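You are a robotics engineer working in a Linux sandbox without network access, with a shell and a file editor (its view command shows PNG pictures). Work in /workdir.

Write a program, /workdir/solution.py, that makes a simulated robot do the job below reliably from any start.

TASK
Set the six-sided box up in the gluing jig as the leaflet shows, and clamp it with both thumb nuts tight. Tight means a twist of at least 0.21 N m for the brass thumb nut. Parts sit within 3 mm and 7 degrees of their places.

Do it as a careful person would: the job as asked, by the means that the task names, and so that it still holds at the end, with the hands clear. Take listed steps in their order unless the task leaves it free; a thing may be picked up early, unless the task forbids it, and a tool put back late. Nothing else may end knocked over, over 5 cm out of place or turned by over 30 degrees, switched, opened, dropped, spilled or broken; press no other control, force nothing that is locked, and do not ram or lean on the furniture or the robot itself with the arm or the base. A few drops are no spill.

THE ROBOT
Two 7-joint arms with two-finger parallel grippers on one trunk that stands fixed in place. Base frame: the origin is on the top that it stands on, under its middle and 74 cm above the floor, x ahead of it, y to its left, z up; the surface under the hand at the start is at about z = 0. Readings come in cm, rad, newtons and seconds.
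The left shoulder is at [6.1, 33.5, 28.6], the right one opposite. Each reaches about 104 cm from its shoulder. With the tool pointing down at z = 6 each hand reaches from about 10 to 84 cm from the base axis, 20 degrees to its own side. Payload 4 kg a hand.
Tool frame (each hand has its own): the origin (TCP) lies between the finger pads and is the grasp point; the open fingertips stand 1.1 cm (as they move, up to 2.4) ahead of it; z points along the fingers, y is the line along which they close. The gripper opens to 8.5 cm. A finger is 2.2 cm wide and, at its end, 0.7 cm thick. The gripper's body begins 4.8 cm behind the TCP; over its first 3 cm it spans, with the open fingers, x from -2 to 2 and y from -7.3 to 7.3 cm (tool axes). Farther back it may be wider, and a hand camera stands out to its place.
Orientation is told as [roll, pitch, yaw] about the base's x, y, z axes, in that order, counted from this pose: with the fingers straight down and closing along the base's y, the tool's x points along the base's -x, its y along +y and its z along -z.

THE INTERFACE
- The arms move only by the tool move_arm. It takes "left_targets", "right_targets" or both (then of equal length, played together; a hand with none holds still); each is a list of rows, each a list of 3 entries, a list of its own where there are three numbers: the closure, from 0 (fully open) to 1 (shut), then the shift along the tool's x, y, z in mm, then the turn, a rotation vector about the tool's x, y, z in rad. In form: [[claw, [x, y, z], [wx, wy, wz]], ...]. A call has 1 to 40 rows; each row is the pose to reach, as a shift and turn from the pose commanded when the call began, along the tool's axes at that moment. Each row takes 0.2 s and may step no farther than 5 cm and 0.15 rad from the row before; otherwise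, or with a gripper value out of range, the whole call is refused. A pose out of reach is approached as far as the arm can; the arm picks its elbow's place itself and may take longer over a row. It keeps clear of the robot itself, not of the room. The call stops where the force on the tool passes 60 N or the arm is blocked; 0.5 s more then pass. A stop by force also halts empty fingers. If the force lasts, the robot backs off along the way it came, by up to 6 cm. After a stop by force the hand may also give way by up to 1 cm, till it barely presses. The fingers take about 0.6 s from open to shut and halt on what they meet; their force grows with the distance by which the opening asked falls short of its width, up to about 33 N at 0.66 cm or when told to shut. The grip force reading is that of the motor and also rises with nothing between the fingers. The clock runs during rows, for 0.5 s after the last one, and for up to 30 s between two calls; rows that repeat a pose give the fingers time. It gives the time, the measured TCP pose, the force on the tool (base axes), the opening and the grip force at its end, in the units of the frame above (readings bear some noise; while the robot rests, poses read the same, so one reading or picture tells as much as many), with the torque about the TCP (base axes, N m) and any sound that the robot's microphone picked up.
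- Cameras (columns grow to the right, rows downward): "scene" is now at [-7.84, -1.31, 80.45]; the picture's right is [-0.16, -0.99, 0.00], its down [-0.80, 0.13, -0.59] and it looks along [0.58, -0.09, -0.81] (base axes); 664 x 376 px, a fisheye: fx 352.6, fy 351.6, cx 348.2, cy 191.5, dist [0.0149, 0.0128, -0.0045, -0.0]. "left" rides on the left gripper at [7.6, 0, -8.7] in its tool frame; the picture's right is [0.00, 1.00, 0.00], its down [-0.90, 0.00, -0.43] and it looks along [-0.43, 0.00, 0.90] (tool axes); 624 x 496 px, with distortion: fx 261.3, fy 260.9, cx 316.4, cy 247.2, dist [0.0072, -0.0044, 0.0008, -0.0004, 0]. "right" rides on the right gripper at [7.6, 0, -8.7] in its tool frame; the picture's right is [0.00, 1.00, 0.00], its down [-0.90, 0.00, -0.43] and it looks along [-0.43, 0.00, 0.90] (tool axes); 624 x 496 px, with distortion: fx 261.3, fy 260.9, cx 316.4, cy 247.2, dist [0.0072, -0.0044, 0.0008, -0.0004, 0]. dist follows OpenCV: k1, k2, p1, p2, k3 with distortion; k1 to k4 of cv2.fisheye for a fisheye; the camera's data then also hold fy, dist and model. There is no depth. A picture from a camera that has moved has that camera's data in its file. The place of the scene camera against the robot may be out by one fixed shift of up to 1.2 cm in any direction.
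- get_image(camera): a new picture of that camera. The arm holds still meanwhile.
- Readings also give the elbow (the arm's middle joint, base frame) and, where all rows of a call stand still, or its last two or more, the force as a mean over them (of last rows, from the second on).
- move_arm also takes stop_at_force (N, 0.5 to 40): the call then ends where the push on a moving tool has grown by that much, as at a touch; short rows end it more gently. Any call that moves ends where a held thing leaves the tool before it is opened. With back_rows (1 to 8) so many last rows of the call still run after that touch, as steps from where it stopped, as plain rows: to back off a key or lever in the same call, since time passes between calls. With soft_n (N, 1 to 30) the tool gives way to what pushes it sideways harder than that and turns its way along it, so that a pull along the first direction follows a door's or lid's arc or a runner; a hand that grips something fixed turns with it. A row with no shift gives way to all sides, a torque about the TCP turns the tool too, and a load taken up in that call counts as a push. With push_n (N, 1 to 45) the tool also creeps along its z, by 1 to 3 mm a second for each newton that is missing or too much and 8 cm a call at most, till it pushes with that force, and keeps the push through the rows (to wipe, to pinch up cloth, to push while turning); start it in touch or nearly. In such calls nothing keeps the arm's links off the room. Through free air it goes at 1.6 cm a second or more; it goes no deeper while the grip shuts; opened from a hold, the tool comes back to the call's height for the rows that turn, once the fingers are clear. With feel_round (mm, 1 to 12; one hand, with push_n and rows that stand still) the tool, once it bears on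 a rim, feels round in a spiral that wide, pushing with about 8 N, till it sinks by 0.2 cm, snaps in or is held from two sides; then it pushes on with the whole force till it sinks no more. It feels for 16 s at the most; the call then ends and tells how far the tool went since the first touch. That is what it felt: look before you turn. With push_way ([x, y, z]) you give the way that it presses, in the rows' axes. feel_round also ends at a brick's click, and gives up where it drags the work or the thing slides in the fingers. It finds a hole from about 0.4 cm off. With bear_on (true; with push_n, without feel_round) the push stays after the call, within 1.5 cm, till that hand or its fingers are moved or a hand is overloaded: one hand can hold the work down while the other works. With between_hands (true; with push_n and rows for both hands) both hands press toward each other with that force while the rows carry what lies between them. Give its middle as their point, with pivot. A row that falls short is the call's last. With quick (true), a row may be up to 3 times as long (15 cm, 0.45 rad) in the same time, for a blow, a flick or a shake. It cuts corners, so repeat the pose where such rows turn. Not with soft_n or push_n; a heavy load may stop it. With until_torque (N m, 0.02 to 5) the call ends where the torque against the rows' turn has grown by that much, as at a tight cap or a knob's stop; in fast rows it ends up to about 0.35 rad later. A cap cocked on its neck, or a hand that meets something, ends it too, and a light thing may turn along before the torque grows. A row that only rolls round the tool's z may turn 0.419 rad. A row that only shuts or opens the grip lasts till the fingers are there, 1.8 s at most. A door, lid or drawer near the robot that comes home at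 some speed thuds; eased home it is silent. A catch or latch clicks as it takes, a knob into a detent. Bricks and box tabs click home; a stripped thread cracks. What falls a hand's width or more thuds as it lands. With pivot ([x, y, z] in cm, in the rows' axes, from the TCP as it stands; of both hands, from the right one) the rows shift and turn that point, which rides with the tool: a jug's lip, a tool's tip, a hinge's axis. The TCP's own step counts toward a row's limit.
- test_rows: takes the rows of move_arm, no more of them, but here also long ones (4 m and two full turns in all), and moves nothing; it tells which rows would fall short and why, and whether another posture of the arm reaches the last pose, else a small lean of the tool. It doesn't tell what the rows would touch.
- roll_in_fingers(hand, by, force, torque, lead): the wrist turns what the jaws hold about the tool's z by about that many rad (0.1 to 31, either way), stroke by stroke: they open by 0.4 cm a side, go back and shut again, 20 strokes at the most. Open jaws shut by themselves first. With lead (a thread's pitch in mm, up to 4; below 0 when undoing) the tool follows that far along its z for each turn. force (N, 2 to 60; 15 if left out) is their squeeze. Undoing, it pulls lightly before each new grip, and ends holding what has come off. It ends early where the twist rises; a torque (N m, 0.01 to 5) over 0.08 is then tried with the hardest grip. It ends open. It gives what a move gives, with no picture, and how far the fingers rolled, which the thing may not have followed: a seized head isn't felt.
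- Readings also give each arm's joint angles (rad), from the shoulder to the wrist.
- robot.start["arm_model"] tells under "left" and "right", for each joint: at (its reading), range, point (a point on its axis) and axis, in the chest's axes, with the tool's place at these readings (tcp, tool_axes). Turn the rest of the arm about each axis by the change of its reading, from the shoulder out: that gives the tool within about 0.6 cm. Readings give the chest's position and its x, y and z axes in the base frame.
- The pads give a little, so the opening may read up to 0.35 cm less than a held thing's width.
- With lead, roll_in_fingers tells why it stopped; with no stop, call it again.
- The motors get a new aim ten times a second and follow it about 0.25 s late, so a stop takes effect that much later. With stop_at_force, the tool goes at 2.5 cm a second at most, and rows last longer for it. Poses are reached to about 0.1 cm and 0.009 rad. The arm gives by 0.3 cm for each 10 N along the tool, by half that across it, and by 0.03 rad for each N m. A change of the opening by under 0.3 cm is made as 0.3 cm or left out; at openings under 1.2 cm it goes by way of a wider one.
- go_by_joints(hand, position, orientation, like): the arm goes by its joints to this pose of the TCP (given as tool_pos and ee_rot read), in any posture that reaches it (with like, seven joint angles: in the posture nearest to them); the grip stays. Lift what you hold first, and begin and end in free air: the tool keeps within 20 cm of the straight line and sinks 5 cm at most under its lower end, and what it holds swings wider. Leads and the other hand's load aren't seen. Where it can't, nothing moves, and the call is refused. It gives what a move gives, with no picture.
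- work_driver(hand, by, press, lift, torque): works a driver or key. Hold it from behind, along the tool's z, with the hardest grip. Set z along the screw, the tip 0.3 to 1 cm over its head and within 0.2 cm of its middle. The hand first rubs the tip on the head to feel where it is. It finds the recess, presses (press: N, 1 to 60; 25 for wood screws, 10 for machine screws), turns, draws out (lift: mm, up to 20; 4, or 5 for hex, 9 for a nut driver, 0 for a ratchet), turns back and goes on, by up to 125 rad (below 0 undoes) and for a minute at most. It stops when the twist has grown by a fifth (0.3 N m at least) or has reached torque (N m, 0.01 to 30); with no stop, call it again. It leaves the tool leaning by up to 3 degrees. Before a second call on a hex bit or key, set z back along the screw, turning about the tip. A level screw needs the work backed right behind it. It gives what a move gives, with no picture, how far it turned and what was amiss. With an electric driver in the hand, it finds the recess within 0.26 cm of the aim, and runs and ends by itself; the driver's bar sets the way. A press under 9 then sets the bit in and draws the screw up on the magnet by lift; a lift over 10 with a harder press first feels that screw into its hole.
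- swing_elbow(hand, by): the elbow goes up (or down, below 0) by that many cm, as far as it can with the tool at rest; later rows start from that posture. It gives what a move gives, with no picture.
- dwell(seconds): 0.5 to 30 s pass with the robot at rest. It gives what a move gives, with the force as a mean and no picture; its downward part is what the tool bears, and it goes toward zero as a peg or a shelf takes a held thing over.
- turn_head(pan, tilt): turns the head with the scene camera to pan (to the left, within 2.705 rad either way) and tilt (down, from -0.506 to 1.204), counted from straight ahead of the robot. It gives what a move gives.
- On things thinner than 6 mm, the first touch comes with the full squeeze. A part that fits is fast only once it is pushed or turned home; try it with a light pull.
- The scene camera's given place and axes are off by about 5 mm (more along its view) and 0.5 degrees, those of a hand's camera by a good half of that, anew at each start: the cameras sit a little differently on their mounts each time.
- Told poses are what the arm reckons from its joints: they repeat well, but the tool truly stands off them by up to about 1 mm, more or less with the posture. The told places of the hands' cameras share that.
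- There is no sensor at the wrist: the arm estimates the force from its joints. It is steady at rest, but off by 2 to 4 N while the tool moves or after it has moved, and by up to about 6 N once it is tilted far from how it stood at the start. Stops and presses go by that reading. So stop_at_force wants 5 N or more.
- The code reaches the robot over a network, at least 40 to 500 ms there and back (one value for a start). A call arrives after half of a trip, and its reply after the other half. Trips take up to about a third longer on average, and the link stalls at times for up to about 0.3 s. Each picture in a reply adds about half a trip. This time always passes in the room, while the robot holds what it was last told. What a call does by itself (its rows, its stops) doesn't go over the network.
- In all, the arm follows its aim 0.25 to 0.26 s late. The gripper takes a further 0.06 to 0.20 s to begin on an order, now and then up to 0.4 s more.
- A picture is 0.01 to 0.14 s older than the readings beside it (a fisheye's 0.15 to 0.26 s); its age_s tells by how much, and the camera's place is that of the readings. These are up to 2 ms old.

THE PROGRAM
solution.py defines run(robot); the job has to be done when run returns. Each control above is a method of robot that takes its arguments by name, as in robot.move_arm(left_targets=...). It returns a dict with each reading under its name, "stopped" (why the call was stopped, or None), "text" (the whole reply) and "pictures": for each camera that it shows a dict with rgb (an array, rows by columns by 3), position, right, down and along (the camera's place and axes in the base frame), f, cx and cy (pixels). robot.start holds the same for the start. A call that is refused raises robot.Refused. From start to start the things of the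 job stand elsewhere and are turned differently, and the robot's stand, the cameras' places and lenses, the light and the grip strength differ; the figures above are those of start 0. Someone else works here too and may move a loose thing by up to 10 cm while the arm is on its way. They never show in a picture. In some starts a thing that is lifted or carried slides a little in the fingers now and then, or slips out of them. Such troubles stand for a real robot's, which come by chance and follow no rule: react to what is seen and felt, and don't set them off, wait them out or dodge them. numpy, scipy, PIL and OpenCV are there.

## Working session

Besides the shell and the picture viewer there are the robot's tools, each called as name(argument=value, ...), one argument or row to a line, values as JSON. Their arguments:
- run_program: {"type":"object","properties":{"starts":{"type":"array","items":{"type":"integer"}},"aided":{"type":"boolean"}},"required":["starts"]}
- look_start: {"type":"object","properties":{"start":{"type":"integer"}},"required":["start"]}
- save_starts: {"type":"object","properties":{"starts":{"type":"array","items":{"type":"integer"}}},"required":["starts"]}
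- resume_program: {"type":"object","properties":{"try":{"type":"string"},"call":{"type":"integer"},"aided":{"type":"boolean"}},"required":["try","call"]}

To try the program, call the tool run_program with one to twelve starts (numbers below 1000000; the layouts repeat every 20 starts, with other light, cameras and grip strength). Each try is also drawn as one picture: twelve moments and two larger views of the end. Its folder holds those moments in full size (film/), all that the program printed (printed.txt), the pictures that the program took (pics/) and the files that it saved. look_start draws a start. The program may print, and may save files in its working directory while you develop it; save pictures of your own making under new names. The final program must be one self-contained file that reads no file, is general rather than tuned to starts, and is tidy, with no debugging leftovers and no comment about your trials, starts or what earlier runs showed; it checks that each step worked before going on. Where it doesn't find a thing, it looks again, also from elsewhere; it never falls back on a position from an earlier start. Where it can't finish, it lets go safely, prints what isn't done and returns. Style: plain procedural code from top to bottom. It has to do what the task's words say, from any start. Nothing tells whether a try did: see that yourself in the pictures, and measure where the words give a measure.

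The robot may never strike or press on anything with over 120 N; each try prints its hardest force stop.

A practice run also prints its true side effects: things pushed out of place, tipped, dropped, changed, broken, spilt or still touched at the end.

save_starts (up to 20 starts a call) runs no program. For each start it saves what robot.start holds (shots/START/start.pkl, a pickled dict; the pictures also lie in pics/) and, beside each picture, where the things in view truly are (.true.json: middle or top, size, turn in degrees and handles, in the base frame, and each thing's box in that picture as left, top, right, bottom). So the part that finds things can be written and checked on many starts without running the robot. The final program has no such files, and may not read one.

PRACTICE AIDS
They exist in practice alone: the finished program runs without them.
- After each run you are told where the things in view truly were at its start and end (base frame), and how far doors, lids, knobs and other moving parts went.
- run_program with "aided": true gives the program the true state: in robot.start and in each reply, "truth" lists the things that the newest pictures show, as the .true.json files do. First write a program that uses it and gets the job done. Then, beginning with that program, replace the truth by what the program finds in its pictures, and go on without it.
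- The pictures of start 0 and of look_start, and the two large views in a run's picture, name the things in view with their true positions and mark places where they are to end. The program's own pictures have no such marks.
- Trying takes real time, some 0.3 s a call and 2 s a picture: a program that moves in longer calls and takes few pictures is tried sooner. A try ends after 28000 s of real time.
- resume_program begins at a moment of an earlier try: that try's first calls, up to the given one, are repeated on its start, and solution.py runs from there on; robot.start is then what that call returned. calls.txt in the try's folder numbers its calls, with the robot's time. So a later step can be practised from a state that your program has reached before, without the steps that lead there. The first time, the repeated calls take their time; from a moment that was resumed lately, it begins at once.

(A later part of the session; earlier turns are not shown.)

```bash
cd /workdir && wc -l src/*.py && cat src/a_geo.py && cat src/b_arm.py
```

```text
  241 src/a_geo.py
  301 src/b_arm.py
  178 src/c_see.py
  218 src/d_find.py
  110 src/dev.py
  288 src/e_move.py
  253 src/f_job.py
 1589 total
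"""Sets the six-sided box up in the gluing jig and clamps it with both thumb nuts.

The leaflet's order: six walls, six corner blocks, bottom board, pressing pad, clamp bar, two nuts.
Every part is found by fitting its edges to pictures of the hand cameras, measured again in the
fingers, set in its place by feel and then checked by eye.

Lengths are in cm and angles in degrees (joints in rad). A pose is a 4 x 4 matrix. Once the jig is
found, poses are told in its frame: the origin on the bench under its middle, x away from the robot,
the studs along y.
"""
import functools
import itertools

import cv2
import numpy as np
from numpy.linalg import inv, norm
from scipy.optimize import least_squares
from scipy.spatial.transform import Rotation


# ---------------------------------------------------------------- geometry

def frame(x=0.0, y=0.0, z=0.0, yaw=0.0, pitch=0.0, roll=0.0):
    pose = np.eye(4)
    pose[:3, :3] = Rotation.from_euler("xyz", [roll, pitch, yaw], degrees=True).as_matrix()
    pose[:3, 3] = x, y, z
    return pose


def twist(vector):
    """The pose given by a shift and a rotation vector."""
    pose = np.eye(4)
    pose[:3, :3] = cv2.Rodrigues(np.array(vector[3:], float))[0]
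    pose[:3, 3] = vector[:3]
    return pose


def untwist(pose):
    return np.r_[pose[:3, 3], Rotation.from_matrix(pose[:3, :3]).as_rotvec()]


def moved(pose, points):
    return np.asarray(points, float) @ pose[:3, :3].T + pose[:3, 3]


def raised(pose, by):
    return frame(z=by) @ pose


def gap(one, other):
    """How far two poses are apart: the distance and the angle."""
    step = untwist(inv(one) @ other)
    return norm(step[:3]), np.degrees(norm(step[3:]))


def heading_of(direction):
    return np.degrees(np.arctan2(direction[1], direction[0]))


def box(x, y, z):
    """A box from its ranges, as its middle's pose and its half sizes."""
    low, high = np.array([x, y, z], float).T
    return frame(*(low + high) / 2), (high - low) / 2


def placed(pose, boxes):
    return [(pose @ middle, half) for middle, half in boxes]


def swollen(boxes, by):
    return [(middle, half + by) for middle, half in boxes]


def corners(boxes):
    signs = np.array(list(itertools.product((-1, 1), repeat=3)))
    return np.vstack([moved(middle, signs * half) for middle, half in boxes])


def skin(boxes, step=0.7):
    """Points all over the faces of boxes."""
    points = []
    for middle, half in boxes:
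        axes = [np.linspace(-1, 1, int(2 * size / step) + 2) for size in half]
        grid = np.stack(np.meshgrid(*axes), -1).reshape(-1, 3)
        points.append(moved(middle, grid[np.abs(grid).max(1) == 1] * half))
    return np.vstack(points)


def distance(points, boxes):
    """Each point's distance from the nearest box, below 0 inside one."""
    if not boxes:
        return np.full(len(points), 99.0)
    middles, halves = (np.array(each) for each in zip(*boxes))
    out = np.abs((points - middles[:, None, :3, 3]) @ middles[:, :3, :3]) - halves[:, None]
    outside = np.maximum(out, 0)
    inside = np.minimum(np.maximum(np.maximum(out[..., 0], out[..., 1]), out[..., 2]), 0)
    return (np.sqrt(np.einsum("bpk,bpk->bp", outside, outside)) + inside).min(0)


def hidden(place, points, boxes):
    """Which points lie behind a box, as seen from a place."""
    covered, nearly = np.zeros(len(points), bool), 1 - 0.3 / norm(points - place, axis=1)
    for middle, half in boxes:
        start, way = (place - middle[:3, 3]) @ middle[:3, :3], (points - place) @ middle[:3, :3] + 1e-9
        one, other = (-half - start) / way, (half - start) / way
        enters, leaves = np.minimum(one, other).max(1), np.maximum(one, other).min(1)
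        covered |= (enters < leaves) & (enters > 0) & (enters < nearly)
    return covered


def polygon(radius, sides):
    turn = np.arange(sides) * 2 * np.pi / sides
    return radius * np.c_[np.cos(turn), np.sin(turn)]


def hexagon(half_width):
    return polygon(half_width / np.cos(np.pi / 6), 6)


def oblong(half_x, half_y):
    return np.array([(half_x, half_y), (-half_x, half_y), (-half_x, -half_y), (half_x, -half_y)])


def hex_boxes(half_width, z):
    side = half_width * np.tan(np.pi / 6)
    slab = box((-side, side), (-half_width, half_width), z)
    return [(frame(yaw=yaw) @ slab[0], slab[1]) for yaw in (0, 60, 120)]


def solid(layers, step):
    """Samples of the edges of a solid whose outline is given at several heights.

    A row holds a point, the edge's direction and the normals of the two faces that meet there,
    each as long as its face is wide.
    """
    rings = [np.c_[outline, np.full(len(outline), z)] for z, outline in layers]
    count, outline = len(rings[0]), layers[0][1]
    sides = [np.cross(np.roll(low, -1, 0) - low, high - low) for low, high in zip(rings, rings[1:])]
    top = np.tile([0, 0, np.prod(np.ptp(outline, axis=0))], (count, 1))
    faces = [-top] + sides + [top]
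    lines = [(ring[i], ring[(i + 1) % count], faces[k][i], faces[k + 1][i])
             for k, ring in enumerate(rings) for i in range(count)]
    lines += [(rings[k][i], rings[k + 1][i], faces[k + 1][i - 1], faces[k + 1][i])
              for k in range(len(sides)) for i in range(count)]
    rows = []
    for start, end, one, other in lines:
        length = norm(end - start)
        number = max(2 if start[2] == end[2] and count < 10 else 1, round(length / step))
        rows += [np.r_[start + (end - start) * (i + 0.5) / number, np.r_[end - start, one, other] / length]
                 for i in range(number)]
    return np.array(rows)


def rim(outline, z, step, facing=1):
    """Samples of an outline that shows from above (or from below, with facing -1)."""
    rows = solid([(z - 1, outline), (z, outline)], step)
    rows = rows[rows[:, 2] == z]
    rows[:, 6:9] = rows[:, 9:12] = 0, 0, 9 * facing
    return rows


def turned(pose, rows):
    """Edge samples carried to a pose."""
    rows = (rows.reshape(-1, 3) @ pose[:3, :3].T).reshape(-1, 12)
    rows[:, :3] += pose[:3, 3]
    return rows


# ---------------------------------------------------------------- the jig, the parts and the bench

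STUD_Y, STUD_TOP, WALL_TOP = 9.8, 11.2, 5.7
SIDES = [frame(yaw=30 + 60 * k) for k in range(6)]
TIPS = [frame(yaw=60 * k) for k in range(6)]

JIG_EDGES = np.vstack(
    [rim(hexagon(4.83), 2.6, 0.7), rim(oblong(10, 12.5), 1.2, 2.5)]
    + [turned(side @ frame(5.845), rim(oblong(0.38, 1.22), 2.6, 0.7)) for side in SIDES]
    + [turned(frame(y=y), rim(polygon(radius, sides), z, 1))
       for y in (-STUD_Y, STUD_Y) for radius, sides, z in ((0.3, 6, STUD_TOP), (0.82, 12, 8.95))])


def block_outline(apex):
    half = np.array([(0.9, 0.9), (0.48, 1.3), (-apex - 0.75, 1.3)])
    return np.vstack([half, (-apex, 0), half[::-1] * [1, -1]])


def holes(radius, height, places=(0,)):
    return np.vstack([turned(frame(x), rim(polygon(radius, 12), z, 1, facing))
                      for x in places for z, facing in ((0, -1), (height, 1))])


# A part's frame lies in the middle of its foot (a block's at its hole, with the notch toward -x).
EDGES = {
    "wall": solid([(0, oblong(2.85, 0.15)), (4.5, oblong(2.85, 0.15))], 0.3),
    "block": np.vstack([solid([(0, block_outline(0.88)), (0.4, block_outline(1.16)), (5.1, block_outline(1.16)),
                               (5.5, block_outline(0.88))], 0.4), holes(0.41, 5.5)]),
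    "board": solid([(0, hexagon(5.3)), (0.3, hexagon(5.3))], 0.5),
    "pad": np.vstack([solid([(0, hexagon(5.2)), (0.9, hexagon(5.2))], 0.6), rim(polygon(1.78, 20), 2.9, 1)]),
    "bar": np.vstack([solid([(0, oblong(11.5, 1.3)), (1.3, oblong(11.5, 1.3))], 0.6),
                      holes(0.48, 1.3, (-STUD_Y, STUD_Y))]),
    "nut": np.vstack([solid([(0.5, polygon(1.45, 24)), (1.7, polygon(1.485, 24))], 0.45), holes(0.385, 1.7)]),
}
BOXES = {
    "wall": [box((-2.85, 2.85), (-0.15, 0.15), (0, 4.5))],
    "block": [box((-1.9, 0.9), (-1.3, 1.3), (0, 5.5))],
    "board": hex_boxes(5.3, (0, 0.3)),
    "pad": hex_boxes(5.2, (0, 0.9)) + hex_boxes(1.7, (0.9, 2.9)),
    "bar": [box((-11.5, 11.5), (-1.3, 1.3), (0, 1.3))],
    "nut": hex_boxes(1.4, (0, 1.7)),
}
SEATS = {
    "wall": [side @ frame(5.15, 0, 1.2, yaw=90) for side in SIDES],
    "block": [tip @ frame(7.4, 0, 1.2) for tip in TIPS],
    "board": [frame(z=WALL_TOP)],
    "pad": [frame(z=6.0)],
    "bar": [frame(z=8.9, yaw=90)],
    "nut": [frame(0, y, 10.2) for y in (-STUD_Y, STUD_Y)],
}
HAND = {"wall": "left", "block": "right", "board": "left", "pad": "left", "bar": "right", "nut": "right"}
OTHER = {"left": "right", "right": "left"}

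# What is fixed to the bench with the jig, as zones to keep out of.
BENCH_TOP = [box((-44, 40), (-65, 120), (-20, 0))]
JIG_BOXES = (
    [box((-10, 10), (-12.5, 12.5), (0, 1.2))] + hex_boxes(4.9, (1.2, 2.6))
    + [(side @ frame(5.8, 0, 1.9), np.array([0.45, 1.2, 0.7])) for side in SIDES]
    + [(tip @ frame(7.4, 0, 2.9), np.array([0.35, 0.35, 1.7])) for tip in TIPS]
    + [box((-r, r), (y - r, y + r), (1.2, top))
       for y in (-STUD_Y, STUD_Y) for r, top in ((0.8, 9), (0.4, STUD_TOP))])
LEAFLET_EDGES = turned(frame(pitch=-61) @ frame(15.3), rim(oblong(15.3, 21.3), 0, 1.5))
LEAFLET_BOXES = [(frame(pitch=29) @ frame(4, 0, 15.3), np.array([4, 21.3, 15.3])), box((8, 20), (-21.3, 21.3), (0, 15))]
ROBOT_BOXES = [box((-10, 6), (-5.5, 5.5), (0, 90))] + [box((1.2, 10.8), (y - 4.8, y + 4.8), (0, 24)) for y in (-33, 33)]
RACK_SLOTS = -6 + 3.6 * np.arange(6)
ROOM_BOXES = [
    box((-8.1, 14.1), (17, 22), (0, 2)),                                        # rack of the walls
    box((-6.2, -1.8), (30, 37), (0, 2)),                                        # holder of the board
    box((-11, 19), (44.3, 120), (0, 12)),                                       # the neighbouring kit
    box((17, 37), (68, 120), (0, 27)),                                          # its leaflet
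    box((-60, 60), (-90, -63), (0, 150)),                                       # side wall
    box((37.3, 60), (-90, 120), (0, 150)),                                      # back wall
]


# ---------------------------------------------------------------- what is known while the job runs

STATE = {}


def begin(robot):
    STATE.clear()
    STATE.update(robot=robot, reading=robot.start, model=robot.start["arm_model"],
                 chest=np.array(robot.start["chest position"], float), fixed=[], lost=None,
                 loose={kind: [] for kind in SEATS}, seated={kind: {} for kind in SEATS})
    for hand in OTHER:
        STATE[hand] = {"jig": np.eye(4), "mount_error": np.eye(4), "aim": None, "astray": False, "load": None,
                       "bench_colour": None, "opening": reading(hand, "width")}
        STATE[hand]["mount"] = inv(tool(hand)) @ camera_pose(robot.start["pictures"][hand])


def reading(hand, name):
    return STATE["reading"][f"{hand}_{name}"]


def command(control, **arguments):
    """Calls a control of the robot, keeps its readings and tells why it stopped, if it did."""
    try:
        STATE["reading"] = getattr(STATE["robot"], control)(**arguments)
    except STATE["robot"].Refused as refusal:
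        return f"refused: {refusal}"
    return STATE["reading"]["stopped"]


def standing():
    """The boxes of all that is fixed to the bench, the robot's own feet included."""
    return placed(inv(STATE["right"]["jig"]), ROBOT_BOXES) + STATE["fixed"]


def obstacles(without=None):
    """The boxes of all that stands on the bench."""
    boxes = standing()
    for kind in SEATS:
        for pose in STATE["loose"][kind] + list(STATE["seated"][kind].values()):
            if pose is not without:
                boxes += placed(pose, BOXES[kind])
    return boxes


# ---------------------------------------------------------------- the arms

DOWN = np.diag([-1.0, 1.0, -1.0, 1.0])
JOINT_LIMITS = np.array([2.8, 2.0, 2.8, 2.46, 2.0, 1.92, 2.8])


def tool_at(x, y, z, heading, lean=0.0):
    """A pose of the tool with the fingers down. Its camera looks toward the heading; lean tips the wrist that way."""
    return frame(x, y, z, yaw=heading, pitch=lean) @ DOWN


def tool(hand):
    told = frame(*reading(hand, "tool_pos"), *np.degrees(reading(hand, "ee_rot"))[::-1]) @ DOWN
    return inv(STATE[hand]["jig"]) @ told


def joints(hand):
    return np.array(reading(hand, "joint angles"), float)


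def forward(hand, angles):
    """The tool's pose at these joint angles, and a point and the direction of each joint's axis."""
    model = STATE["model"][hand]
    pose = inv(STATE[hand]["jig"])
    pose[:3, 3] += pose[:3, :3] @ STATE["chest"]
    points, axes = [], []
    for axis, point, turn in zip(np.array(model["axis"]), np.array(model["point"]), angles - model["at"]):
        points.append(moved(pose, point))
        axes.append(pose[:3, :3] @ axis)
        step = twist(np.r_[0, 0, 0, axis / norm(axis) * turn])
        step[:3, 3] = point - step[:3, :3] @ point
        pose = pose @ step
    end = np.eye(4)
    end[:3, :3], end[:3, 3] = np.transpose(model["tool_axes"]), model["tcp"]
    return pose @ end, np.array(points), np.array(axes)


def posture(hand, pose):
    """Joint angles for a pose with the elbow upright over the line from shoulder to wrist, or None."""
    told = STATE[hand]["jig"] @ pose
    out = moved(told, [0, 0, -31]) - STATE["chest"] - STATE["model"][hand]["point"][1]
    if not 25 < norm(out) < 72:
        return None
    swing = np.arctan2(out[1], out[0]) * np.sign(STATE["model"][hand]["axis"][0][2])
    elbow = np.arccos((out @ out - 42.1 ** 2 - 31.4 ** 2) / (2 * 42.1 * 31.4))
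    shoulder = np.arccos(out[2] / norm(out)) - np.arcsin(31.4 * np.sin(elbow) / norm(out))
    angles = np.array([swing, shoulder, 0, elbow, 0, 0, 0])
    _, _, axes = forward(hand, angles)
    forearm = axes[4] * np.sign(axes[4] @ (inv(STATE[hand]["jig"])[:3, :3] @ out + [0, 0, -20]))
    bend = np.cross(forearm, pose[:3, 2])
    angles[4] = np.arctan(np.cross(axes[5], bend) @ axes[4] / (axes[5] @ bend + 1e-9))
    angles[5] = np.arctan2(forward(hand, angles)[2][5] @ bend, forearm @ pose[:3, 2])
    reached, _, axes = forward(hand, angles)
    angles[6] = np.arctan2(np.cross(reached[:3, 0], pose[:3, 0]) @ axes[6], reached[:3, 0] @ pose[:3, 0])
    return solved(hand, pose, angles, JOINT_LIMITS)


def solved(hand, pose, angles, limits):
    """Joint angles for a pose, near the given ones and within limits, or None."""
    for _ in range(20):
        reached, points, axes = forward(hand, angles)
        turn = cv2.Rodrigues(pose[:3, :3] @ reached[:3, :3].T)[0].ravel()
        error = np.r_[(pose - reached)[:3, 3] / 30, turn]
        if np.abs(error).max() < 2e-3:
            return angles if np.all(np.abs(angles) < limits) else None
        slopes = np.r_[np.cross(axes, reached[:3, 3] - points).T / 30, axes.T]
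        slopes[:, 2] *= 0.05
        angles = angles + slopes.T @ np.linalg.solve(slopes @ slopes.T + 2e-4 * np.eye(6), error)
    return None


def fingertip(opening):
    """How far the fingertips stand ahead of the tool's origin."""
    return np.sqrt(5.75 ** 2 - (opening / 2 - 0.55) ** 2) - 3.3


@functools.lru_cache(maxsize=None)
def fingers(opening):
    """The boxes of the fingers and their linkage in the tool's frame."""
    inner, tip = opening / 2, fingertip(opening)
    knuckle = np.interp(opening, [0, 2.6, 4.3, 8.5], [5.7, 6.1, 6.3, 6.4]), np.interp(opening, [0, 8.5], [-6.2, -8.7])
    boxes = [box((-1.1, 1.1), (inner, inner + 0.75), (tip - 0.7, tip)),
             box((-1.1, 1.1), (inner, inner + 1.3), (tip - 4.2, tip - 0.7)),
             box((-1.4, 1.4), (inner, inner + 3.1), (tip - 5.5, tip - 4.2))]
    for start, end, half_width in (((inner + 2.5, tip - 5), knuckle, 1.2), ((inner + 0.7, tip - 4.6), (1.3, -7.7), 1.95)):
        (y, z), (dy, dz) = np.add(start, end) / 2, np.subtract(end, start)
        boxes.append((frame(0, y, z, roll=np.degrees(np.arctan2(dz, dy))),
                      np.array([half_width, np.hypot(dy, dz) / 2 + 0.4, 0.65])))
    return boxes + placed(frame(yaw=180), boxes)


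@functools.lru_cache(maxsize=None)
def hand_balls(opening):
    """The hand as balls (x, y, z, radius) in the tool's frame: fingers, body, camera and wrist."""
    points = skin(fingers(opening))
    body = [(0, -2, -8.3, 2.3), (0, 2, -8.3, 2.3), (0, 0, -12.5, 4.5), (-3.8, 0, -10.2, 2.9), (8.3, 0, -10, 2.6),
            (5.2, 0, -11.8, 1.6), (0, 0, -17, 4.5), (5, -2, -17.5, 3.2), (5, 2, -17.5, 3.2), (0, 0, -22, 4.8),
            (0, 0, -27, 5), (0, 0, -31, 6)]
    return np.vstack([np.c_[points, np.zeros(len(points))], body])


def arm_balls(hand, angles):
    _, points, _ = forward(hand, angles)
    line = np.vstack([np.linspace(points[1], points[3], 9), np.linspace(points[3], points[5], 7)])
    return np.c_[line, np.full(len(line), 5.5)]


def hand_room(pose, opening, boxes):
    """The least distance of a hand from the boxes and, but for its fingers, from the bench."""
    balls = hand_balls(round(opening, 1))
    points, thin = moved(pose, balls[:, :3]), balls[:, 3] == 0
    near = [one for one in boxes if norm(one[0][:3, 3] - pose[:3, 3]) < norm(one[1]) + 14]
    thick = distance(points[~thin], boxes + BENCH_TOP) - balls[~thin, 3]
    return min(distance(points[thin], near).min(), thick.min())


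def arm_room(hand, angles):
    balls = arm_balls(hand, angles)[3:]
    return (distance(balls[:, :3], standing()) - balls[:, 3]).min()


def arms_apart(hand, pose, angles):
    """The least distance between this arm, in the given posture, and the other one as it stands."""
    both = []
    for side, at, posed in ((hand, pose, angles), (OTHER[hand], tool(OTHER[hand]), joints(OTHER[hand]))):
        balls = np.vstack([hand_balls(0.0)[-12:], (0, 0, -3, 6)])
        balls[:, :3] = moved(at, balls[:, :3])
        both.append(np.vstack([balls, arm_balls(side, posed)]))
    one, other = both
    return (norm(one[:, None, :3] - other[:, :3], axis=2) - one[:, None, 3] - other[:, 3]).min()


def aim(hand):
    """The pose that the hand was last told to take."""
    told = STATE[hand]["aim"]
    return tool(hand) if told is None else inv(STATE[hand]["jig"]) @ told


def play(hand, poses, **options):
    """Runs poses as rows of move_arm and tells why the arm stopped, if it did."""
    claw = 1 - min(STATE[hand]["opening"], 8.5) / 8.5
    for first in range(0, len(poses), 40):
        if STATE[hand]["load"] and not still_held(hand):
            return "dropped"
        chunk = poses[first:first + 40]
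        start = aim(hand)
        steps = [untwist(inv(start) @ pose) for pose in chunk]
        rows = [[claw, (step[:3] * 10).tolist(), step[3:].tolist()] for step in steps]
        stopped = command("move_arm", **{f"{hand}_targets": rows}, **options)
        STATE[hand]["aim"] = STATE[hand]["jig"] @ chunk[-1]
        if stopped or gap(tool(hand), chunk[-1])[0] > 1:
            way = [pose for one, other in zip([start] + chunk, chunk) for pose in line(one, other, 0.03)] + [start]
            nearest = min(way, key=lambda pose: norm((pose - tool(hand))[:3, 3]))
            touched = stopped and "as much as was asked" in stopped
            STATE[hand].update(aim=STATE[hand]["jig"] @ nearest if touched else None, astray=True)
            return stopped or "fell short"
    return None


def line(start, end, pace, turn=7.0):
    """Poses on the straight way from one pose to another, at most pace and turn apart."""
    length, angle = gap(start, end)
    step = untwist(inv(start) @ end)
    count = int(max(length / pace, angle / turn)) + 1
    return [start @ twist(step * k / count) for k in range(1, count + 1)]


def slide(hand, pose, pace=2.0, **options):
    return play(hand, line(aim(hand), pose, pace) + [pose], **options)


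def set_opening(hand, opening):
    STATE[hand]["opening"] = opening
    if abs(reading(hand, "width") - opening) > 0.1:
        play(hand, [aim(hand)] * 2)


def jump(hand, pose, angles):
    """Goes by the joints to a pose and a posture."""
    told = STATE[hand]["jig"] @ pose
    orientation = Rotation.from_matrix((told @ DOWN)[:3, :3]).as_euler("xyz")
    stopped = command("go_by_joints", hand=hand, position=told[:3, 3].tolist(), orientation=orientation.tolist(),
                      like=angles.tolist())
    STATE[hand].update(aim=None if stopped else told, astray=bool(stopped))
    return stopped


def room_at(hand, angles, boxes):
    """How far the hand, its load and its arm keep from other things in a posture, and that arm from the other."""
    pose, load = forward(hand, angles)[0], STATE[hand]["load"]
    carried = skin(placed(pose @ load["grip"], BOXES[load["kind"]]), 1.0) if load else pose[None, :3, 3]
    return np.array([hand_room(pose, reading(hand, "width"), boxes), distance(carried, boxes + BENCH_TOP).min(),
                     arm_room(hand, angles), arms_apart(hand, pose, angles)])


def swing(one, other, step):
    return np.linspace(one, other, int(np.abs((other - one) * (4, 4, 2, 3, 2, 2, 1)).max() / step) + 2)[1:]


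def route(hand, first, last):
    """Postures through which the arm can swing freely from the first to the last, or None."""
    boxes, limits = obstacles(), np.max([JOINT_LIMITS, np.abs(first) + 0.05], axis=0)
    ends = [(angles, room_at(hand, angles, boxes)) for angles in (first, last)]

    def needed(angles):
        return np.min([np.minimum(room - 0.15 + 2.5 * max(norm(angles - end) - 0.1, 0), 1.2) for end, room in ends], axis=0)

    def free(one, other):
        return all(np.all(room_at(hand, angles, boxes) > needed(angles))
                   for angles in chance.permutation(swing(one, other, 0.2)))

    chance = np.random.default_rng(0)
    for level in (0, 15, 19, 24, 30):
        poses = [forward(hand, angles)[0] for angles in (first, last)]
        way = [first] + [solved(hand, raised(pose, max(0, level - pose[2, 3])), angles, limits)
                         for pose, angles in zip(poses, (first, last))] + [last]
        if all(angles is not None for angles in way) and all(free(way[k], way[k + 1]) for k in (1, 0, 2)):
            return way
    trees = [[first]], [[last]]
    for _ in range(500):
        via = first + (last - first) * chance.uniform(-0.1, 1.1) + chance.normal(size=7) * (0.3, 0.25, 0, 0.3, 0.4, 0.4, 0.6)
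        if np.any(np.abs(via) > limits) or forward(hand, via)[0][2, 2] > -0.4:
            continue
        ways = [min(tree, key=lambda way: norm(way[-1] - via)) + [via] for tree in trees]
        joined = [free(way[-2], via) for way in ways]
        if all(joined):
            return ways[0] + ways[1][-2::-1]
        if any(joined):
            trees[joined.index(True)].append(ways[joined.index(True)])
    return None


def travel(hand, pose):
    """Takes the hand to a pose in free air, round all that is in the way. Tells whether it got there."""
    last = None if pose is None else posture(hand, pose)
    first = solved(hand, aim(hand), joints(hand), np.full(7, 4))
    way = None if last is None or first is None else route(hand, first, last)
    if way is None:
        return False
    sweep = np.vstack([first] + [swing(one, other, 0.1) for one, other in zip(way, way[1:])])
    poses = [forward(hand, angles)[0] for angles in sweep]
    effort = np.cumsum([0] + [max(np.divide(gap(one, other), (3.2, 7))) + 1e-6 for one, other in zip(poses, poses[1:])])
    shares = np.cumsum(np.r_[0.4, 0.8, np.ones(int(effort[-1])), 0.8, 0.4])
    sweep = np.transpose([np.interp(shares / shares[-1], effort / effort[-1], joint) for joint in sweep.T])
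    stopped = play(hand, [forward(hand, angles)[0] for angles in sweep[:-1]] + [pose])
    if stopped not in (None, "fell short") or (STATE[hand]["load"] and not still_held(hand)):
        return False
    off = gap(tool(hand), pose)
    if STATE[hand]["astray"] or off[0] > 0.15 or off[1] > 0.7 or np.abs(joints(hand) - last)[[2, 3, 6]].max() > 0.3:
        return jump(hand, pose, last) is None or (off[0] < 0.3 and off[1] < 1.5)
    return True


def still_held(hand):
    return reading(hand, "width") > 0.12 and abs(reading(hand, "width") - STATE[hand]["load"]["width"]) < 0.35
```

```bash
cd /workdir && cat src/c_see.py && cat src/d_find.py
```

```text
# ---------------------------------------------------------------- pictures

def camera_pose(picture):
    pose = np.eye(4)
    axes = np.transpose([picture["right"], picture["down"], picture["along"]])
    pose[:3, :3], pose[:3, 3] = Rotation.from_matrix(axes).as_matrix(), picture["position"]
    return pose


def look(hand):
    return as_view(hand, STATE["robot"].get_image(camera=hand)["pictures"][hand], reading(hand, "width"))


def as_view(hand, picture, opening):
    """A picture with what the fitting needs: its lens, the slopes of its colours and where the fingers hide things."""
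    image = np.asarray(picture["rgb"], np.float32)
    view = {"hand": hand, "told": camera_pose(picture), "image": cv2.GaussianBlur(image, (0, 0), 0.6),
            "lens": (picture["f"], picture["fy"], picture["cx"], picture["cy"], *picture["dist"][:4])}
    soft = cv2.GaussianBlur(image, (0, 0), 1.0)
    dx, dy = (cv2.Sobel(soft, cv2.CV_32F, *order, scale=1 / 8) for order in ((1, 0), (0, 1)))
    view["slopes"] = cv2.GaussianBlur(np.dstack([dx * dx, dx * dy, dy * dy]).reshape(*dx.shape[:2], 3, 3).sum(3),
                                      (0, 0), 0.7)
    view["field"] = np.zeros(image.shape[:2], np.uint8)
    view["field"][4:int(picture["cy"] + 0.62 * picture["fy"]), 4:-4] = 1
    into_camera = inv(STATE[hand]["mount"] @ STATE[hand]["mount_error"])
    view["fingers"], view["free"] = placed(into_camera, swollen(fingers(round(opening, 1)), 0.1)), view["field"].copy()
    for one in view["fingers"]:
        hull = cv2.convexHull(np.round(to_pixels(view, corners([one]))).astype(np.int32))
        cv2.fillConvexPoly(view["free"], hull, 0)
    return view


def eye(view):
    """Where the camera truly was."""
    return inv(STATE[view["hand"]]["jig"]) @ view["told"] @ STATE[view["hand"]]["mount_error"]


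def tool_of(view):
    return inv(STATE[view["hand"]]["jig"]) @ view["told"] @ inv(STATE[view["hand"]]["mount"])


def to_pixels(view, points):
    """Points in the camera's frame as columns and rows."""
    fx, fy, cx, cy, k1, k2, p1, p2 = view["lens"]
    depth = np.maximum(points[..., 2], 0.5)
    x, y = points[..., 0] / depth, points[..., 1] / depth
    r2 = np.minimum(x * x + y * y, 3)
    gain = 1 + r2 * (k1 + r2 * k2)
    return np.stack([fx * (x * gain + 2 * p1 * x * y + p2 * (r2 + 2 * x * x)) + cx,
                     fy * (y * gain + 2 * p2 * x * y + p1 * (r2 + 2 * y * y)) + cy], -1)


def sample(image, pixels):
    column = np.clip(pixels[..., 0] + 0.5, 0, image.shape[1] - 1).astype(int)
    return image[np.clip(pixels[..., 1] + 0.5, 0, image.shape[0] - 1).astype(int), column]


def in_sight(view, points, rows):
    """For edge samples in the camera's frame: their pixels, their normals there and which of them face the camera."""
    pixels = to_pixels(view, points)
    along = rows[:, 3:5] * points[..., 2:] - points[..., :2] * rows[:, 5:6]
    across = along[..., ::-1] * [1, -1] / (norm(along, axis=-1, keepdims=True) + 1e-9)
    away = norm(points, axis=-1)
    one, other = (-view["lens"][0] * (points * rows[:, k:k + 3]).sum(-1) / away ** 2 for k in (6, 9))
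    bend = (rows[:, 6:9] * rows[:, 9:12]).sum(1) / norm(rows[:, 6:9], axis=1) / norm(rows[:, 9:12], axis=1)
    crease = (np.minimum(one, other) > 2.2) & ((bend < 0.9) | (norm(rows[:, 6:9], axis=1) > 8.9))
    return pixels, across, ((one * other < 0) | crease) & (points[..., 2] > 1)


def nearest_edges(view, pixels, across, reach):
    """Looks across each sample for the steepest change of colour: how far off it is, and whether there is one."""
    steps = np.arange(-reach - 1, reach + 1.01, 0.5)
    profile = 0
    for side in (-1.2, 0, 1.2):
        spots = (pixels + side * across[:, ::-1] * [1, -1])[:, None] + steps[:, None] * across[:, None]
        profile = profile + cv2.remap(view["image"], spots.astype(np.float32), None, cv2.INTER_LINEAR) / 3
    slope, steps = norm(profile[:, 2:] - profile[:, :-2], axis=2), steps[2:-2]
    before, here, after = slope[:, :-2], slope[:, 1:-1], slope[:, 2:]
    peaks = np.where((here >= before) & (here >= after) & (here > 3.5), np.sqrt(here), 0)
    best = np.arange(len(pixels)), np.argmax(peaks * np.exp(-(steps / reach) ** 2), 1)
    bow = np.minimum(before[best] - 2 * here[best] + after[best], -1e-6)
    return steps[best[1]] + 0.25 * (before[best] - after[best]) / bow, peaks[best] > 0


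def fit(views, edges, pose, slack, cover=(), tint=None, pivot=None, reaches=(4, 2.5, 1.5, 1.5), mount_slack=(0,) * 6):
    """Moves a shape from its guessed pose till its edges lie on those of the pictures.

    slack tells how far it may be off, along and about the pivot's axes. Gives the pose, the share of
    its visible edges that were found and the change of the camera's mount.
    """
    pivot = frame(*pose[:3, 3]) if pivot is None else pivot
    sigma = np.r_[slack[:3], np.radians(slack[3:]), mount_slack[:3], np.radians(mount_slack[3:])]
    free, change = np.flatnonzero(sigma), np.zeros(12)
    eyes, rest = [eye(view) for view in views], inv(pivot) @ pose

    def relative(camera, change):
        return inv(camera @ twist(change[6:])) @ pivot @ twist(change[:6]) @ rest

    def misses(change):
        return np.concatenate([((to_pixels(view, moved(relative(camera, change), points)) - target) * across).sum(1)
                               for view, camera, points, target, across in matches])

    for reach in reaches:
        matches, visible = [], 0
        for view, camera in zip(views, eyes):
            rows = turned(relative(camera, change), edges)
            pixels, across, shown = in_sight(view, rows[:, :3], rows)
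            shown &= sample(view["field"], pixels) > 0
            shown[shown] = ~hidden(np.zeros(3), rows[shown, :3], view["fingers"] + placed(inv(camera), cover))
            if shown.any():
                pixels, across, visible = pixels[shown], across[shown], visible + shown.sum()
                shift, found = nearest_edges(view, pixels, across, reach)
                if tint and reach < 2:
                    found &= np.any([sample(tinted(view, tint), pixels + side * across) for side in (-2, 2)], axis=0)
                matches.append((view, camera, edges[shown][found, :3],
                                (pixels + shift[:, None] * across)[found], across[found]))
        if visible < 8:
            return pose, 0.0, np.eye(4)
        for _ in range(3):
            error = misses(change)
            slopes = np.transpose([(misses(change + 1e-4 * np.eye(12)[k]) - error) / 1e-4 for k in free])
            weighted = slopes.T * 4 / (1 + (3.5 * error / reach) ** 2)
            change[free] -= np.linalg.solve(weighted @ slopes + np.diag(sigma[free] ** -2.0),
                                            weighted @ error + change[free] / sigma[free] ** 2)
    return pivot @ twist(change[:6]) @ rest, (np.abs(misses(change)) < 0.8).sum() / visible, twist(change[6:])


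def scan(view, edges, pose, shifts):
    """How well the picture's edges match a shape at a pose, for each of many shifts of it."""
    into_camera = inv(eye(view))
    rows = turned(into_camera @ pose, edges)
    scores = []
    for chunk in np.array_split(shifts @ into_camera[:3, :3].T, len(shifts) // 1500 + 1):
        pixels, across, facing = in_sight(view, rows[:, :3] + chunk[:, None], rows)
        shown = facing & (sample(view["free"], pixels) > 0)
        xx, xy, yy = np.moveaxis(sample(view["slopes"], pixels), -1, 0)
        steep = xx * across[..., 0] ** 2 + 2 * xy * across[..., 0] * across[..., 1] + yy * across[..., 1] ** 2
        strength = np.maximum(np.sqrt(np.abs(steep)) - np.sqrt(np.abs(xx + yy - steep)), 0)
        scores.append((shown * strength / (strength + 5)).sum(1) / np.maximum(shown.sum(1), 0.5 * facing.sum(1) + 1))
    return np.concatenate(scores)


def best_match(view, edges, poses, shifts):
    """Each pose at the shift that suits the picture best, with its score, the best first."""
    scores = [scan(view, thinned(edges), pose, shifts) for pose in poses]
    return sorted(((one.max(), frame(*shifts[one.argmax()]) @ pose) for one, pose in zip(scores, poses)),
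                  key=lambda match: -match[0])


def thinned(edges, count=140):
    return edges[np.random.default_rng(0).permutation(len(edges))[:count]]


def grid(xs, ys, zs=(0,)):
    return np.stack(np.meshgrid(xs, ys, zs), -1).reshape(-1, 3).astype(float)


def span(reach, step):
    count = int(reach / step)
    return np.arange(-count, count + 1) * step


def tinted(view, tint):
    """Where the picture may show a material, judged by its colour against the bench's."""
    if tint not in view:
        bench = STATE[view["hand"]]["bench_colour"]
        soft = cv2.GaussianBlur(view["image"], (0, 0), 1.8 if tint == "green" else 1)
        red, green, blue = np.moveaxis(np.log((soft + 4) / (bench + 4)), -1, 0)
        warm, yellow = red - green, green - blue
        mask = {"red": (warm > 0.45) & (yellow < 0.25),
                "brass": (yellow > 0.5) | ((green > 0.3) & (yellow > 0.15) & (warm < 0.08)),
                "green": (yellow - warm > 0.044) & (yellow < 0.3) & (warm < 0.03) | (green < -0.45) & (warm < 0.05),
                "wood": (yellow > 0.15) & (warm > -0.02) & (warm < 0.4) & (green > -0.3),
                "card": (yellow > 0.06) & (yellow < 0.32) & (warm > 0) & (warm < 0.25)}[tint]
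        view[tint] = cv2.morphologyEx(mask.astype(np.uint8), cv2.MORPH_CLOSE, np.ones((5, 5))) > 0
    return view[tint]


# ---------------------------------------------------------------- finding the jig and the parts

TINT = {"wall": "card", "block": "red", "board": "card", "pad": "wood", "bar": "green", "nut": "brass"}
# Points of a part that have its colour, from wherever they are seen.
CORE = {
    "wall": grid([0, -2, 2], [0], [3.2, 4]),
    "block": grid([-0.3], [0], [2.75, 1, 4.5]),
    "board": np.vstack([(0, 0, 0.15), np.c_[hexagon(3.3), np.full(6, 0.15)]]),
    "pad": np.vstack([(0, 0, 0.9), np.c_[hexagon(3.9), np.full(6, 0.9)]]),
    "bar": grid([0, -4, 4, -8, 8], [0], [0.9]),
    "nut": grid([0, -0.9, 0.9], [0], [1.2]),
}
BENCH_AREA = (-42, 36), (-62, 44)
# How a part stands to begin with: its pose, its possible turns and where on the bench it may be.
STANDS = {
    "wall": [(frame(z=0.6), [90], ((x, x + 0.1), (18.5, 20.6))) for x in RACK_SLOTS],
    "block": [(frame(), range(0, 360, 10), BENCH_AREA)],
    "board": [(frame(z=5.9, roll=90), [90], ((-6, -2), (30, 37)))],
    "pad": [(frame(), range(0, 60, 3), BENCH_AREA)],
    "bar": [(frame(), np.arange(0, 180, 1.5), BENCH_AREA)],
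    "nut": [(frame(), [0], BENCH_AREA)],
}
ON_BENCH = (0.4, 0.4, 0.02, 0.2, 0.2, 8)


def middle_of(kind, pose):
    return (pose @ BOXES[kind][0][0])[:3, 3]


def bench_colour(view):
    """The commonest colour of a picture taken from above."""
    colours = cv2.GaussianBlur(view["image"], (0, 0), 2)[view["free"] > 0][::7]
    hues = np.diff(np.log(colours + 4), axis=1)
    counts, *bins = np.histogram2d(*hues.T, bins=np.arange(-0.6, 0.6, 0.01))
    peak = np.unravel_index(cv2.GaussianBlur(counts, (0, 0), 1.5).argmax(), counts.shape)
    return np.median(colours[norm(hues - [bins[0][peak[0]], bins[1][peak[1]]] - 0.005, axis=1) < 0.04], axis=0)


def candidates(view, edges, tint, core, stands, within=None):
    """Poses at which a shape has the right colour, the best match of edges first."""
    into_camera, mask, edges = inv(eye(view)), tinted(view, tint), thinned(edges)

    def has_tint(points, unseen):
        pixels = to_pixels(view, moved(into_camera, points))
        return np.where(sample(view["free"], pixels) > 0, sample(mask, pixels), unseen)

    found = []
    for stand, turns, (xs, ys) in stands:
        stand = frame(*-moved(stand, core[0])[:2]) @ stand
        places = grid(np.arange(*xs, 0.25), np.arange(*ys, 0.25))
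        if within is not None:
            places = places[norm(places[:, :2] - within[0][:2], axis=1) < within[1]]
        places = places[has_tint(places + moved(stand, core[0]), False)]
        for turn in turns:
            pose, shifts = frame(yaw=turn) @ stand, places
            for point in moved(pose, core[1:]):
                shifts = shifts[has_tint(shifts + point, True)]
            if len(shifts):
                scores = scan(view, edges, pose, shifts)
                found += [(scores[k], frame(*shifts[k]) @ pose) for k in np.argsort(-scores)[:40] if scores[k] > 0.2]
    return sorted(found, key=lambda one: -one[0])


def overlap(kind, one, other):
    return distance(moved(one, CORE[kind]), placed(other, BOXES[kind])).min() < 0.8


def spot(view, kind, stands, within=None):
    """The parts of a kind that a picture shows, each with the share of its edges that was found."""
    tried, found = [], []
    for _, guess in candidates(view, EDGES[kind], TINT[kind], CORE[kind], stands, within):
        if len(tried) >= 40:
            break
        if any(gap(guess, one) < (0.7, 0) and gap(guess, one)[1] < 25 for one in tried):
            continue
        if sum(overlap(kind, guess, one) for one in tried) >= 3:
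            continue
        tried.append(guess)
        pose, support, _ = fit([view], EDGES[kind], guess, ON_BENCH, STATE["fixed"], TINT[kind])
        if support > 0.55 and distance(middle_of(kind, pose)[None], STATE["fixed"])[0] > 0:
            found.append((support, pose))
    parts = []
    for support, pose in sorted(found, key=lambda one: -one[0]):
        if not any(overlap(kind, pose, other) for _, other in parts):
            parts.append((support, pose))
    return parts


def share_in_sight(view, kind, pose):
    rows = turned(inv(eye(view)) @ pose, EDGES[kind])
    pixels, _, facing = in_sight(view, rows[:, :3], rows)
    return sample(view["free"], pixels)[facing].sum() / max(facing.sum(), 1)


def take_stock(view, kinds, within=None):
    """Brings the list of loose parts up to date with a picture."""
    for kind in kinds:
        seen = [pose for _, pose in spot(view, kind, STANDS[kind], within)
                if not any(overlap(kind, pose, one) for one in STATE["seated"][kind].values())]
        kept = [pose for pose in STATE["loose"][kind] if not any(overlap(kind, pose, one) for one in seen)]
        STATE["loose"][kind] = kept + seen


def sighting(hand, target, away, headings, leans=(0,), below=12.0):
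    """A pose from which the camera sees a point that far off and that many degrees from the tool's axis."""
    sight = STATE[hand]["mount"][:3, 3] + away * np.array([-np.sin(np.radians(below)), 0, np.cos(np.radians(below))])
    for lean, heading in itertools.product(leans, headings):
        pose = tool_at(*target, heading, lean) @ frame(*-sight)
        angles = posture(hand, pose)
        if angles is not None and min(hand_room(pose, 8.5, obstacles()), arm_room(hand, angles)) > 1.5:
            return pose
    return None


def park(hand):
    """Takes a hand up and out of the other's way."""
    side = 1 if hand == "left" else -1
    pose = inv(STATE[hand]["jig"]) @ tool_at(32, 36 * side, 33, 180)
    return gap(tool(hand), pose)[0] < 1 or travel(hand, pose) or jump(hand, pose, posture(hand, pose)) is None


def find_jig(hand):
    """Looks for the jig from above, from one place after another, and gives its pose."""
    side = 1 if hand == "left" else -1
    core = np.vstack([(0, 0, 2.6), np.c_[hexagon(3.5), np.full(6, 2.6)]])
    for x, y in ((36, 5 * side), (28, -10 * side), (42, 20 * side), (44, -10 * side)):
        pose = sighting(hand, (x, y, 0), 43, (180, 225, 135), (10,), 15)
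        if not travel(hand, pose):
            continue
        view = look(hand)
        STATE[hand]["bench_colour"] = bench_colour(view)
        stands = [(frame(), range(-90, 90, 3), ((10, 70), (-40, 40)))]
        for _, guess in candidates(view, JIG_EDGES, "wood", core, stands)[:1]:
            jig, support, _ = fit([view], JIG_EDGES, guess, (0.5, 0.5, 0.4, 0.4, 0.4, 3))
            if support > 0.6:
                return frame(*jig[:2, 3], yaw=heading_of(jig[:, 0]))
    return None


def calibrate(hand):
    """Views the jig from all round to learn both where it is and how the camera truly sits on the hand."""
    side = 1 if hand == "left" else -1
    if STATE[hand]["bench_colour"] is None:
        if not any(travel(hand, sighting(hand, (x, 0, 0), 38, (180, 225, 135), (10, 20, 0), 15)) for x in (-8, -2, 4)):
            return False
        STATE[hand]["bench_colour"] = bench_colour(look(hand))
    views, seen, shifts = [], [], grid(span(2.4, 0.12), span(2.4, 0.12))
    for heading, lean, away in ((180, 0, 23), (90, -20, 26), (10, 0, 23), (-80, 0, 23), (-150, 20, 23)):
        pose = sighting(hand, (0, 0, 2), away, side * (heading + np.array([0, 20, -20, 40, -40])), (lean,))
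        if travel(hand, pose):
            view = look(hand)
            _, guess = best_match(view, JIG_EDGES, [np.eye(4)], shifts)[0]
            jig, support, _ = fit([view], JIG_EDGES, guess, (0.5, 0.5, 0.5, 0.5, 0.5, 1.5))
            if support > 0.6:
                views, seen = views + [view], seen + [jig]
    if len(views) < 3:
        return False

    def misses(errors):
        apart = [untwist(inv(twist(errors[:6])) @ eye(view) @ twist(errors[6:]) @ inv(eye(view)) @ jig)
                 for view, jig in zip(views, seen)]
        return np.r_[np.ravel(apart / np.repeat([0.07, 0.004], 3)),
                     errors / (1, 1, 0.06, 0.001, 0.001, 0.03, 0.4, 0.4, 0.4, 0.006, 0.006, 0.006)]

    errors = least_squares(misses, np.zeros(12)).x
    STATE[hand]["mount_error"] = STATE[hand]["mount_error"] @ twist(errors[6:])
    jig, support, change = fit(views, JIG_EDGES, twist(errors[:6]), (0.1, 0.1, 0.03, 0.05, 0.05, 0.2),
                               reaches=(2, 1.5, 1.5), mount_slack=(0.1,) * 6)
    STATE[hand].update(jig=STATE[hand]["jig"] @ jig, mount_error=STATE[hand]["mount_error"] @ change)
    return support > 0.5


def find_leaflet(hand):
    """Finds where the leaflet stands behind the jig. Gives its boxes, wider ones if it is not made out."""
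    for y in (0, -15, 15):
        pose = sighting(hand, (12, y, 0), 42, (180, 200, 160), (15, 5, 25), 20)
        if travel(hand, pose):
            view, shifts = look(hand), grid(np.arange(12, 24, 0.25), span(20, 0.25))
            _, guess = best_match(view, LEAFLET_EDGES, [frame(yaw=turn) for turn in span(8, 1)], shifts)[0]
            leaflet, support, _ = fit([view], LEAFLET_EDGES, guess, (0.5, 0.5, 0, 0, 1, 2))
            if support > 0.5:
                return placed(leaflet, LEAFLET_BOXES)
    return placed(frame(16, -3), LEAFLET_BOXES) + placed(frame(16, 8), LEAFLET_BOXES)


LOOKOUTS = {"left": [(3, 22, 27), (10, 32, 32), (-6, 26, 30), (18, 28, 30), (-18, 15, 34)],
            "right": [(-12, -20, 38), (8, -36, 38), (-12, -46, 36), (-20, 2, 34), (20, -42, 32), (-26, -18, 30),
                      (-26, -48, 30), (4, -12, 30)]}


def missing(kind):
    return len(SEATS[kind]) - len(STATE["seated"][kind]) - len(STATE["loose"][kind])


def survey(hand, kinds):
    """Looks over the bench from one place after another till all the loose parts of these kinds are found."""
    for x, y, away in LOOKOUTS[hand]:
        if all(missing(kind) <= 0 for kind in kinds):
            return
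        park(OTHER[hand])
        set_opening(hand, 8.5)
        if travel(hand, sighting(hand, (x, y, 0), away, (180, 210, 150, 240, 120, 270, 90, 0), (5,), 15)):
            take_stock(look(hand), kinds)


def search(kind):
    """Looks for a missing part, first round the place where one was lost and then all over the bench."""
    hand, place = HAND[kind], STATE["lost"]
    park(OTHER[hand])
    set_opening(hand, 8.5)
    for heading in () if place is None else (180, 60, 300):
        pose = sighting(hand, (*place[:2], 0), 28, heading + np.array([0, 30, -30]), (5, 20, -10), 15)
        if missing(kind) > 0 and travel(hand, pose):
            take_stock(look(hand), [kind], (place, 18))
    survey(hand, [kind])
    survey(OTHER[hand], [kind])
```

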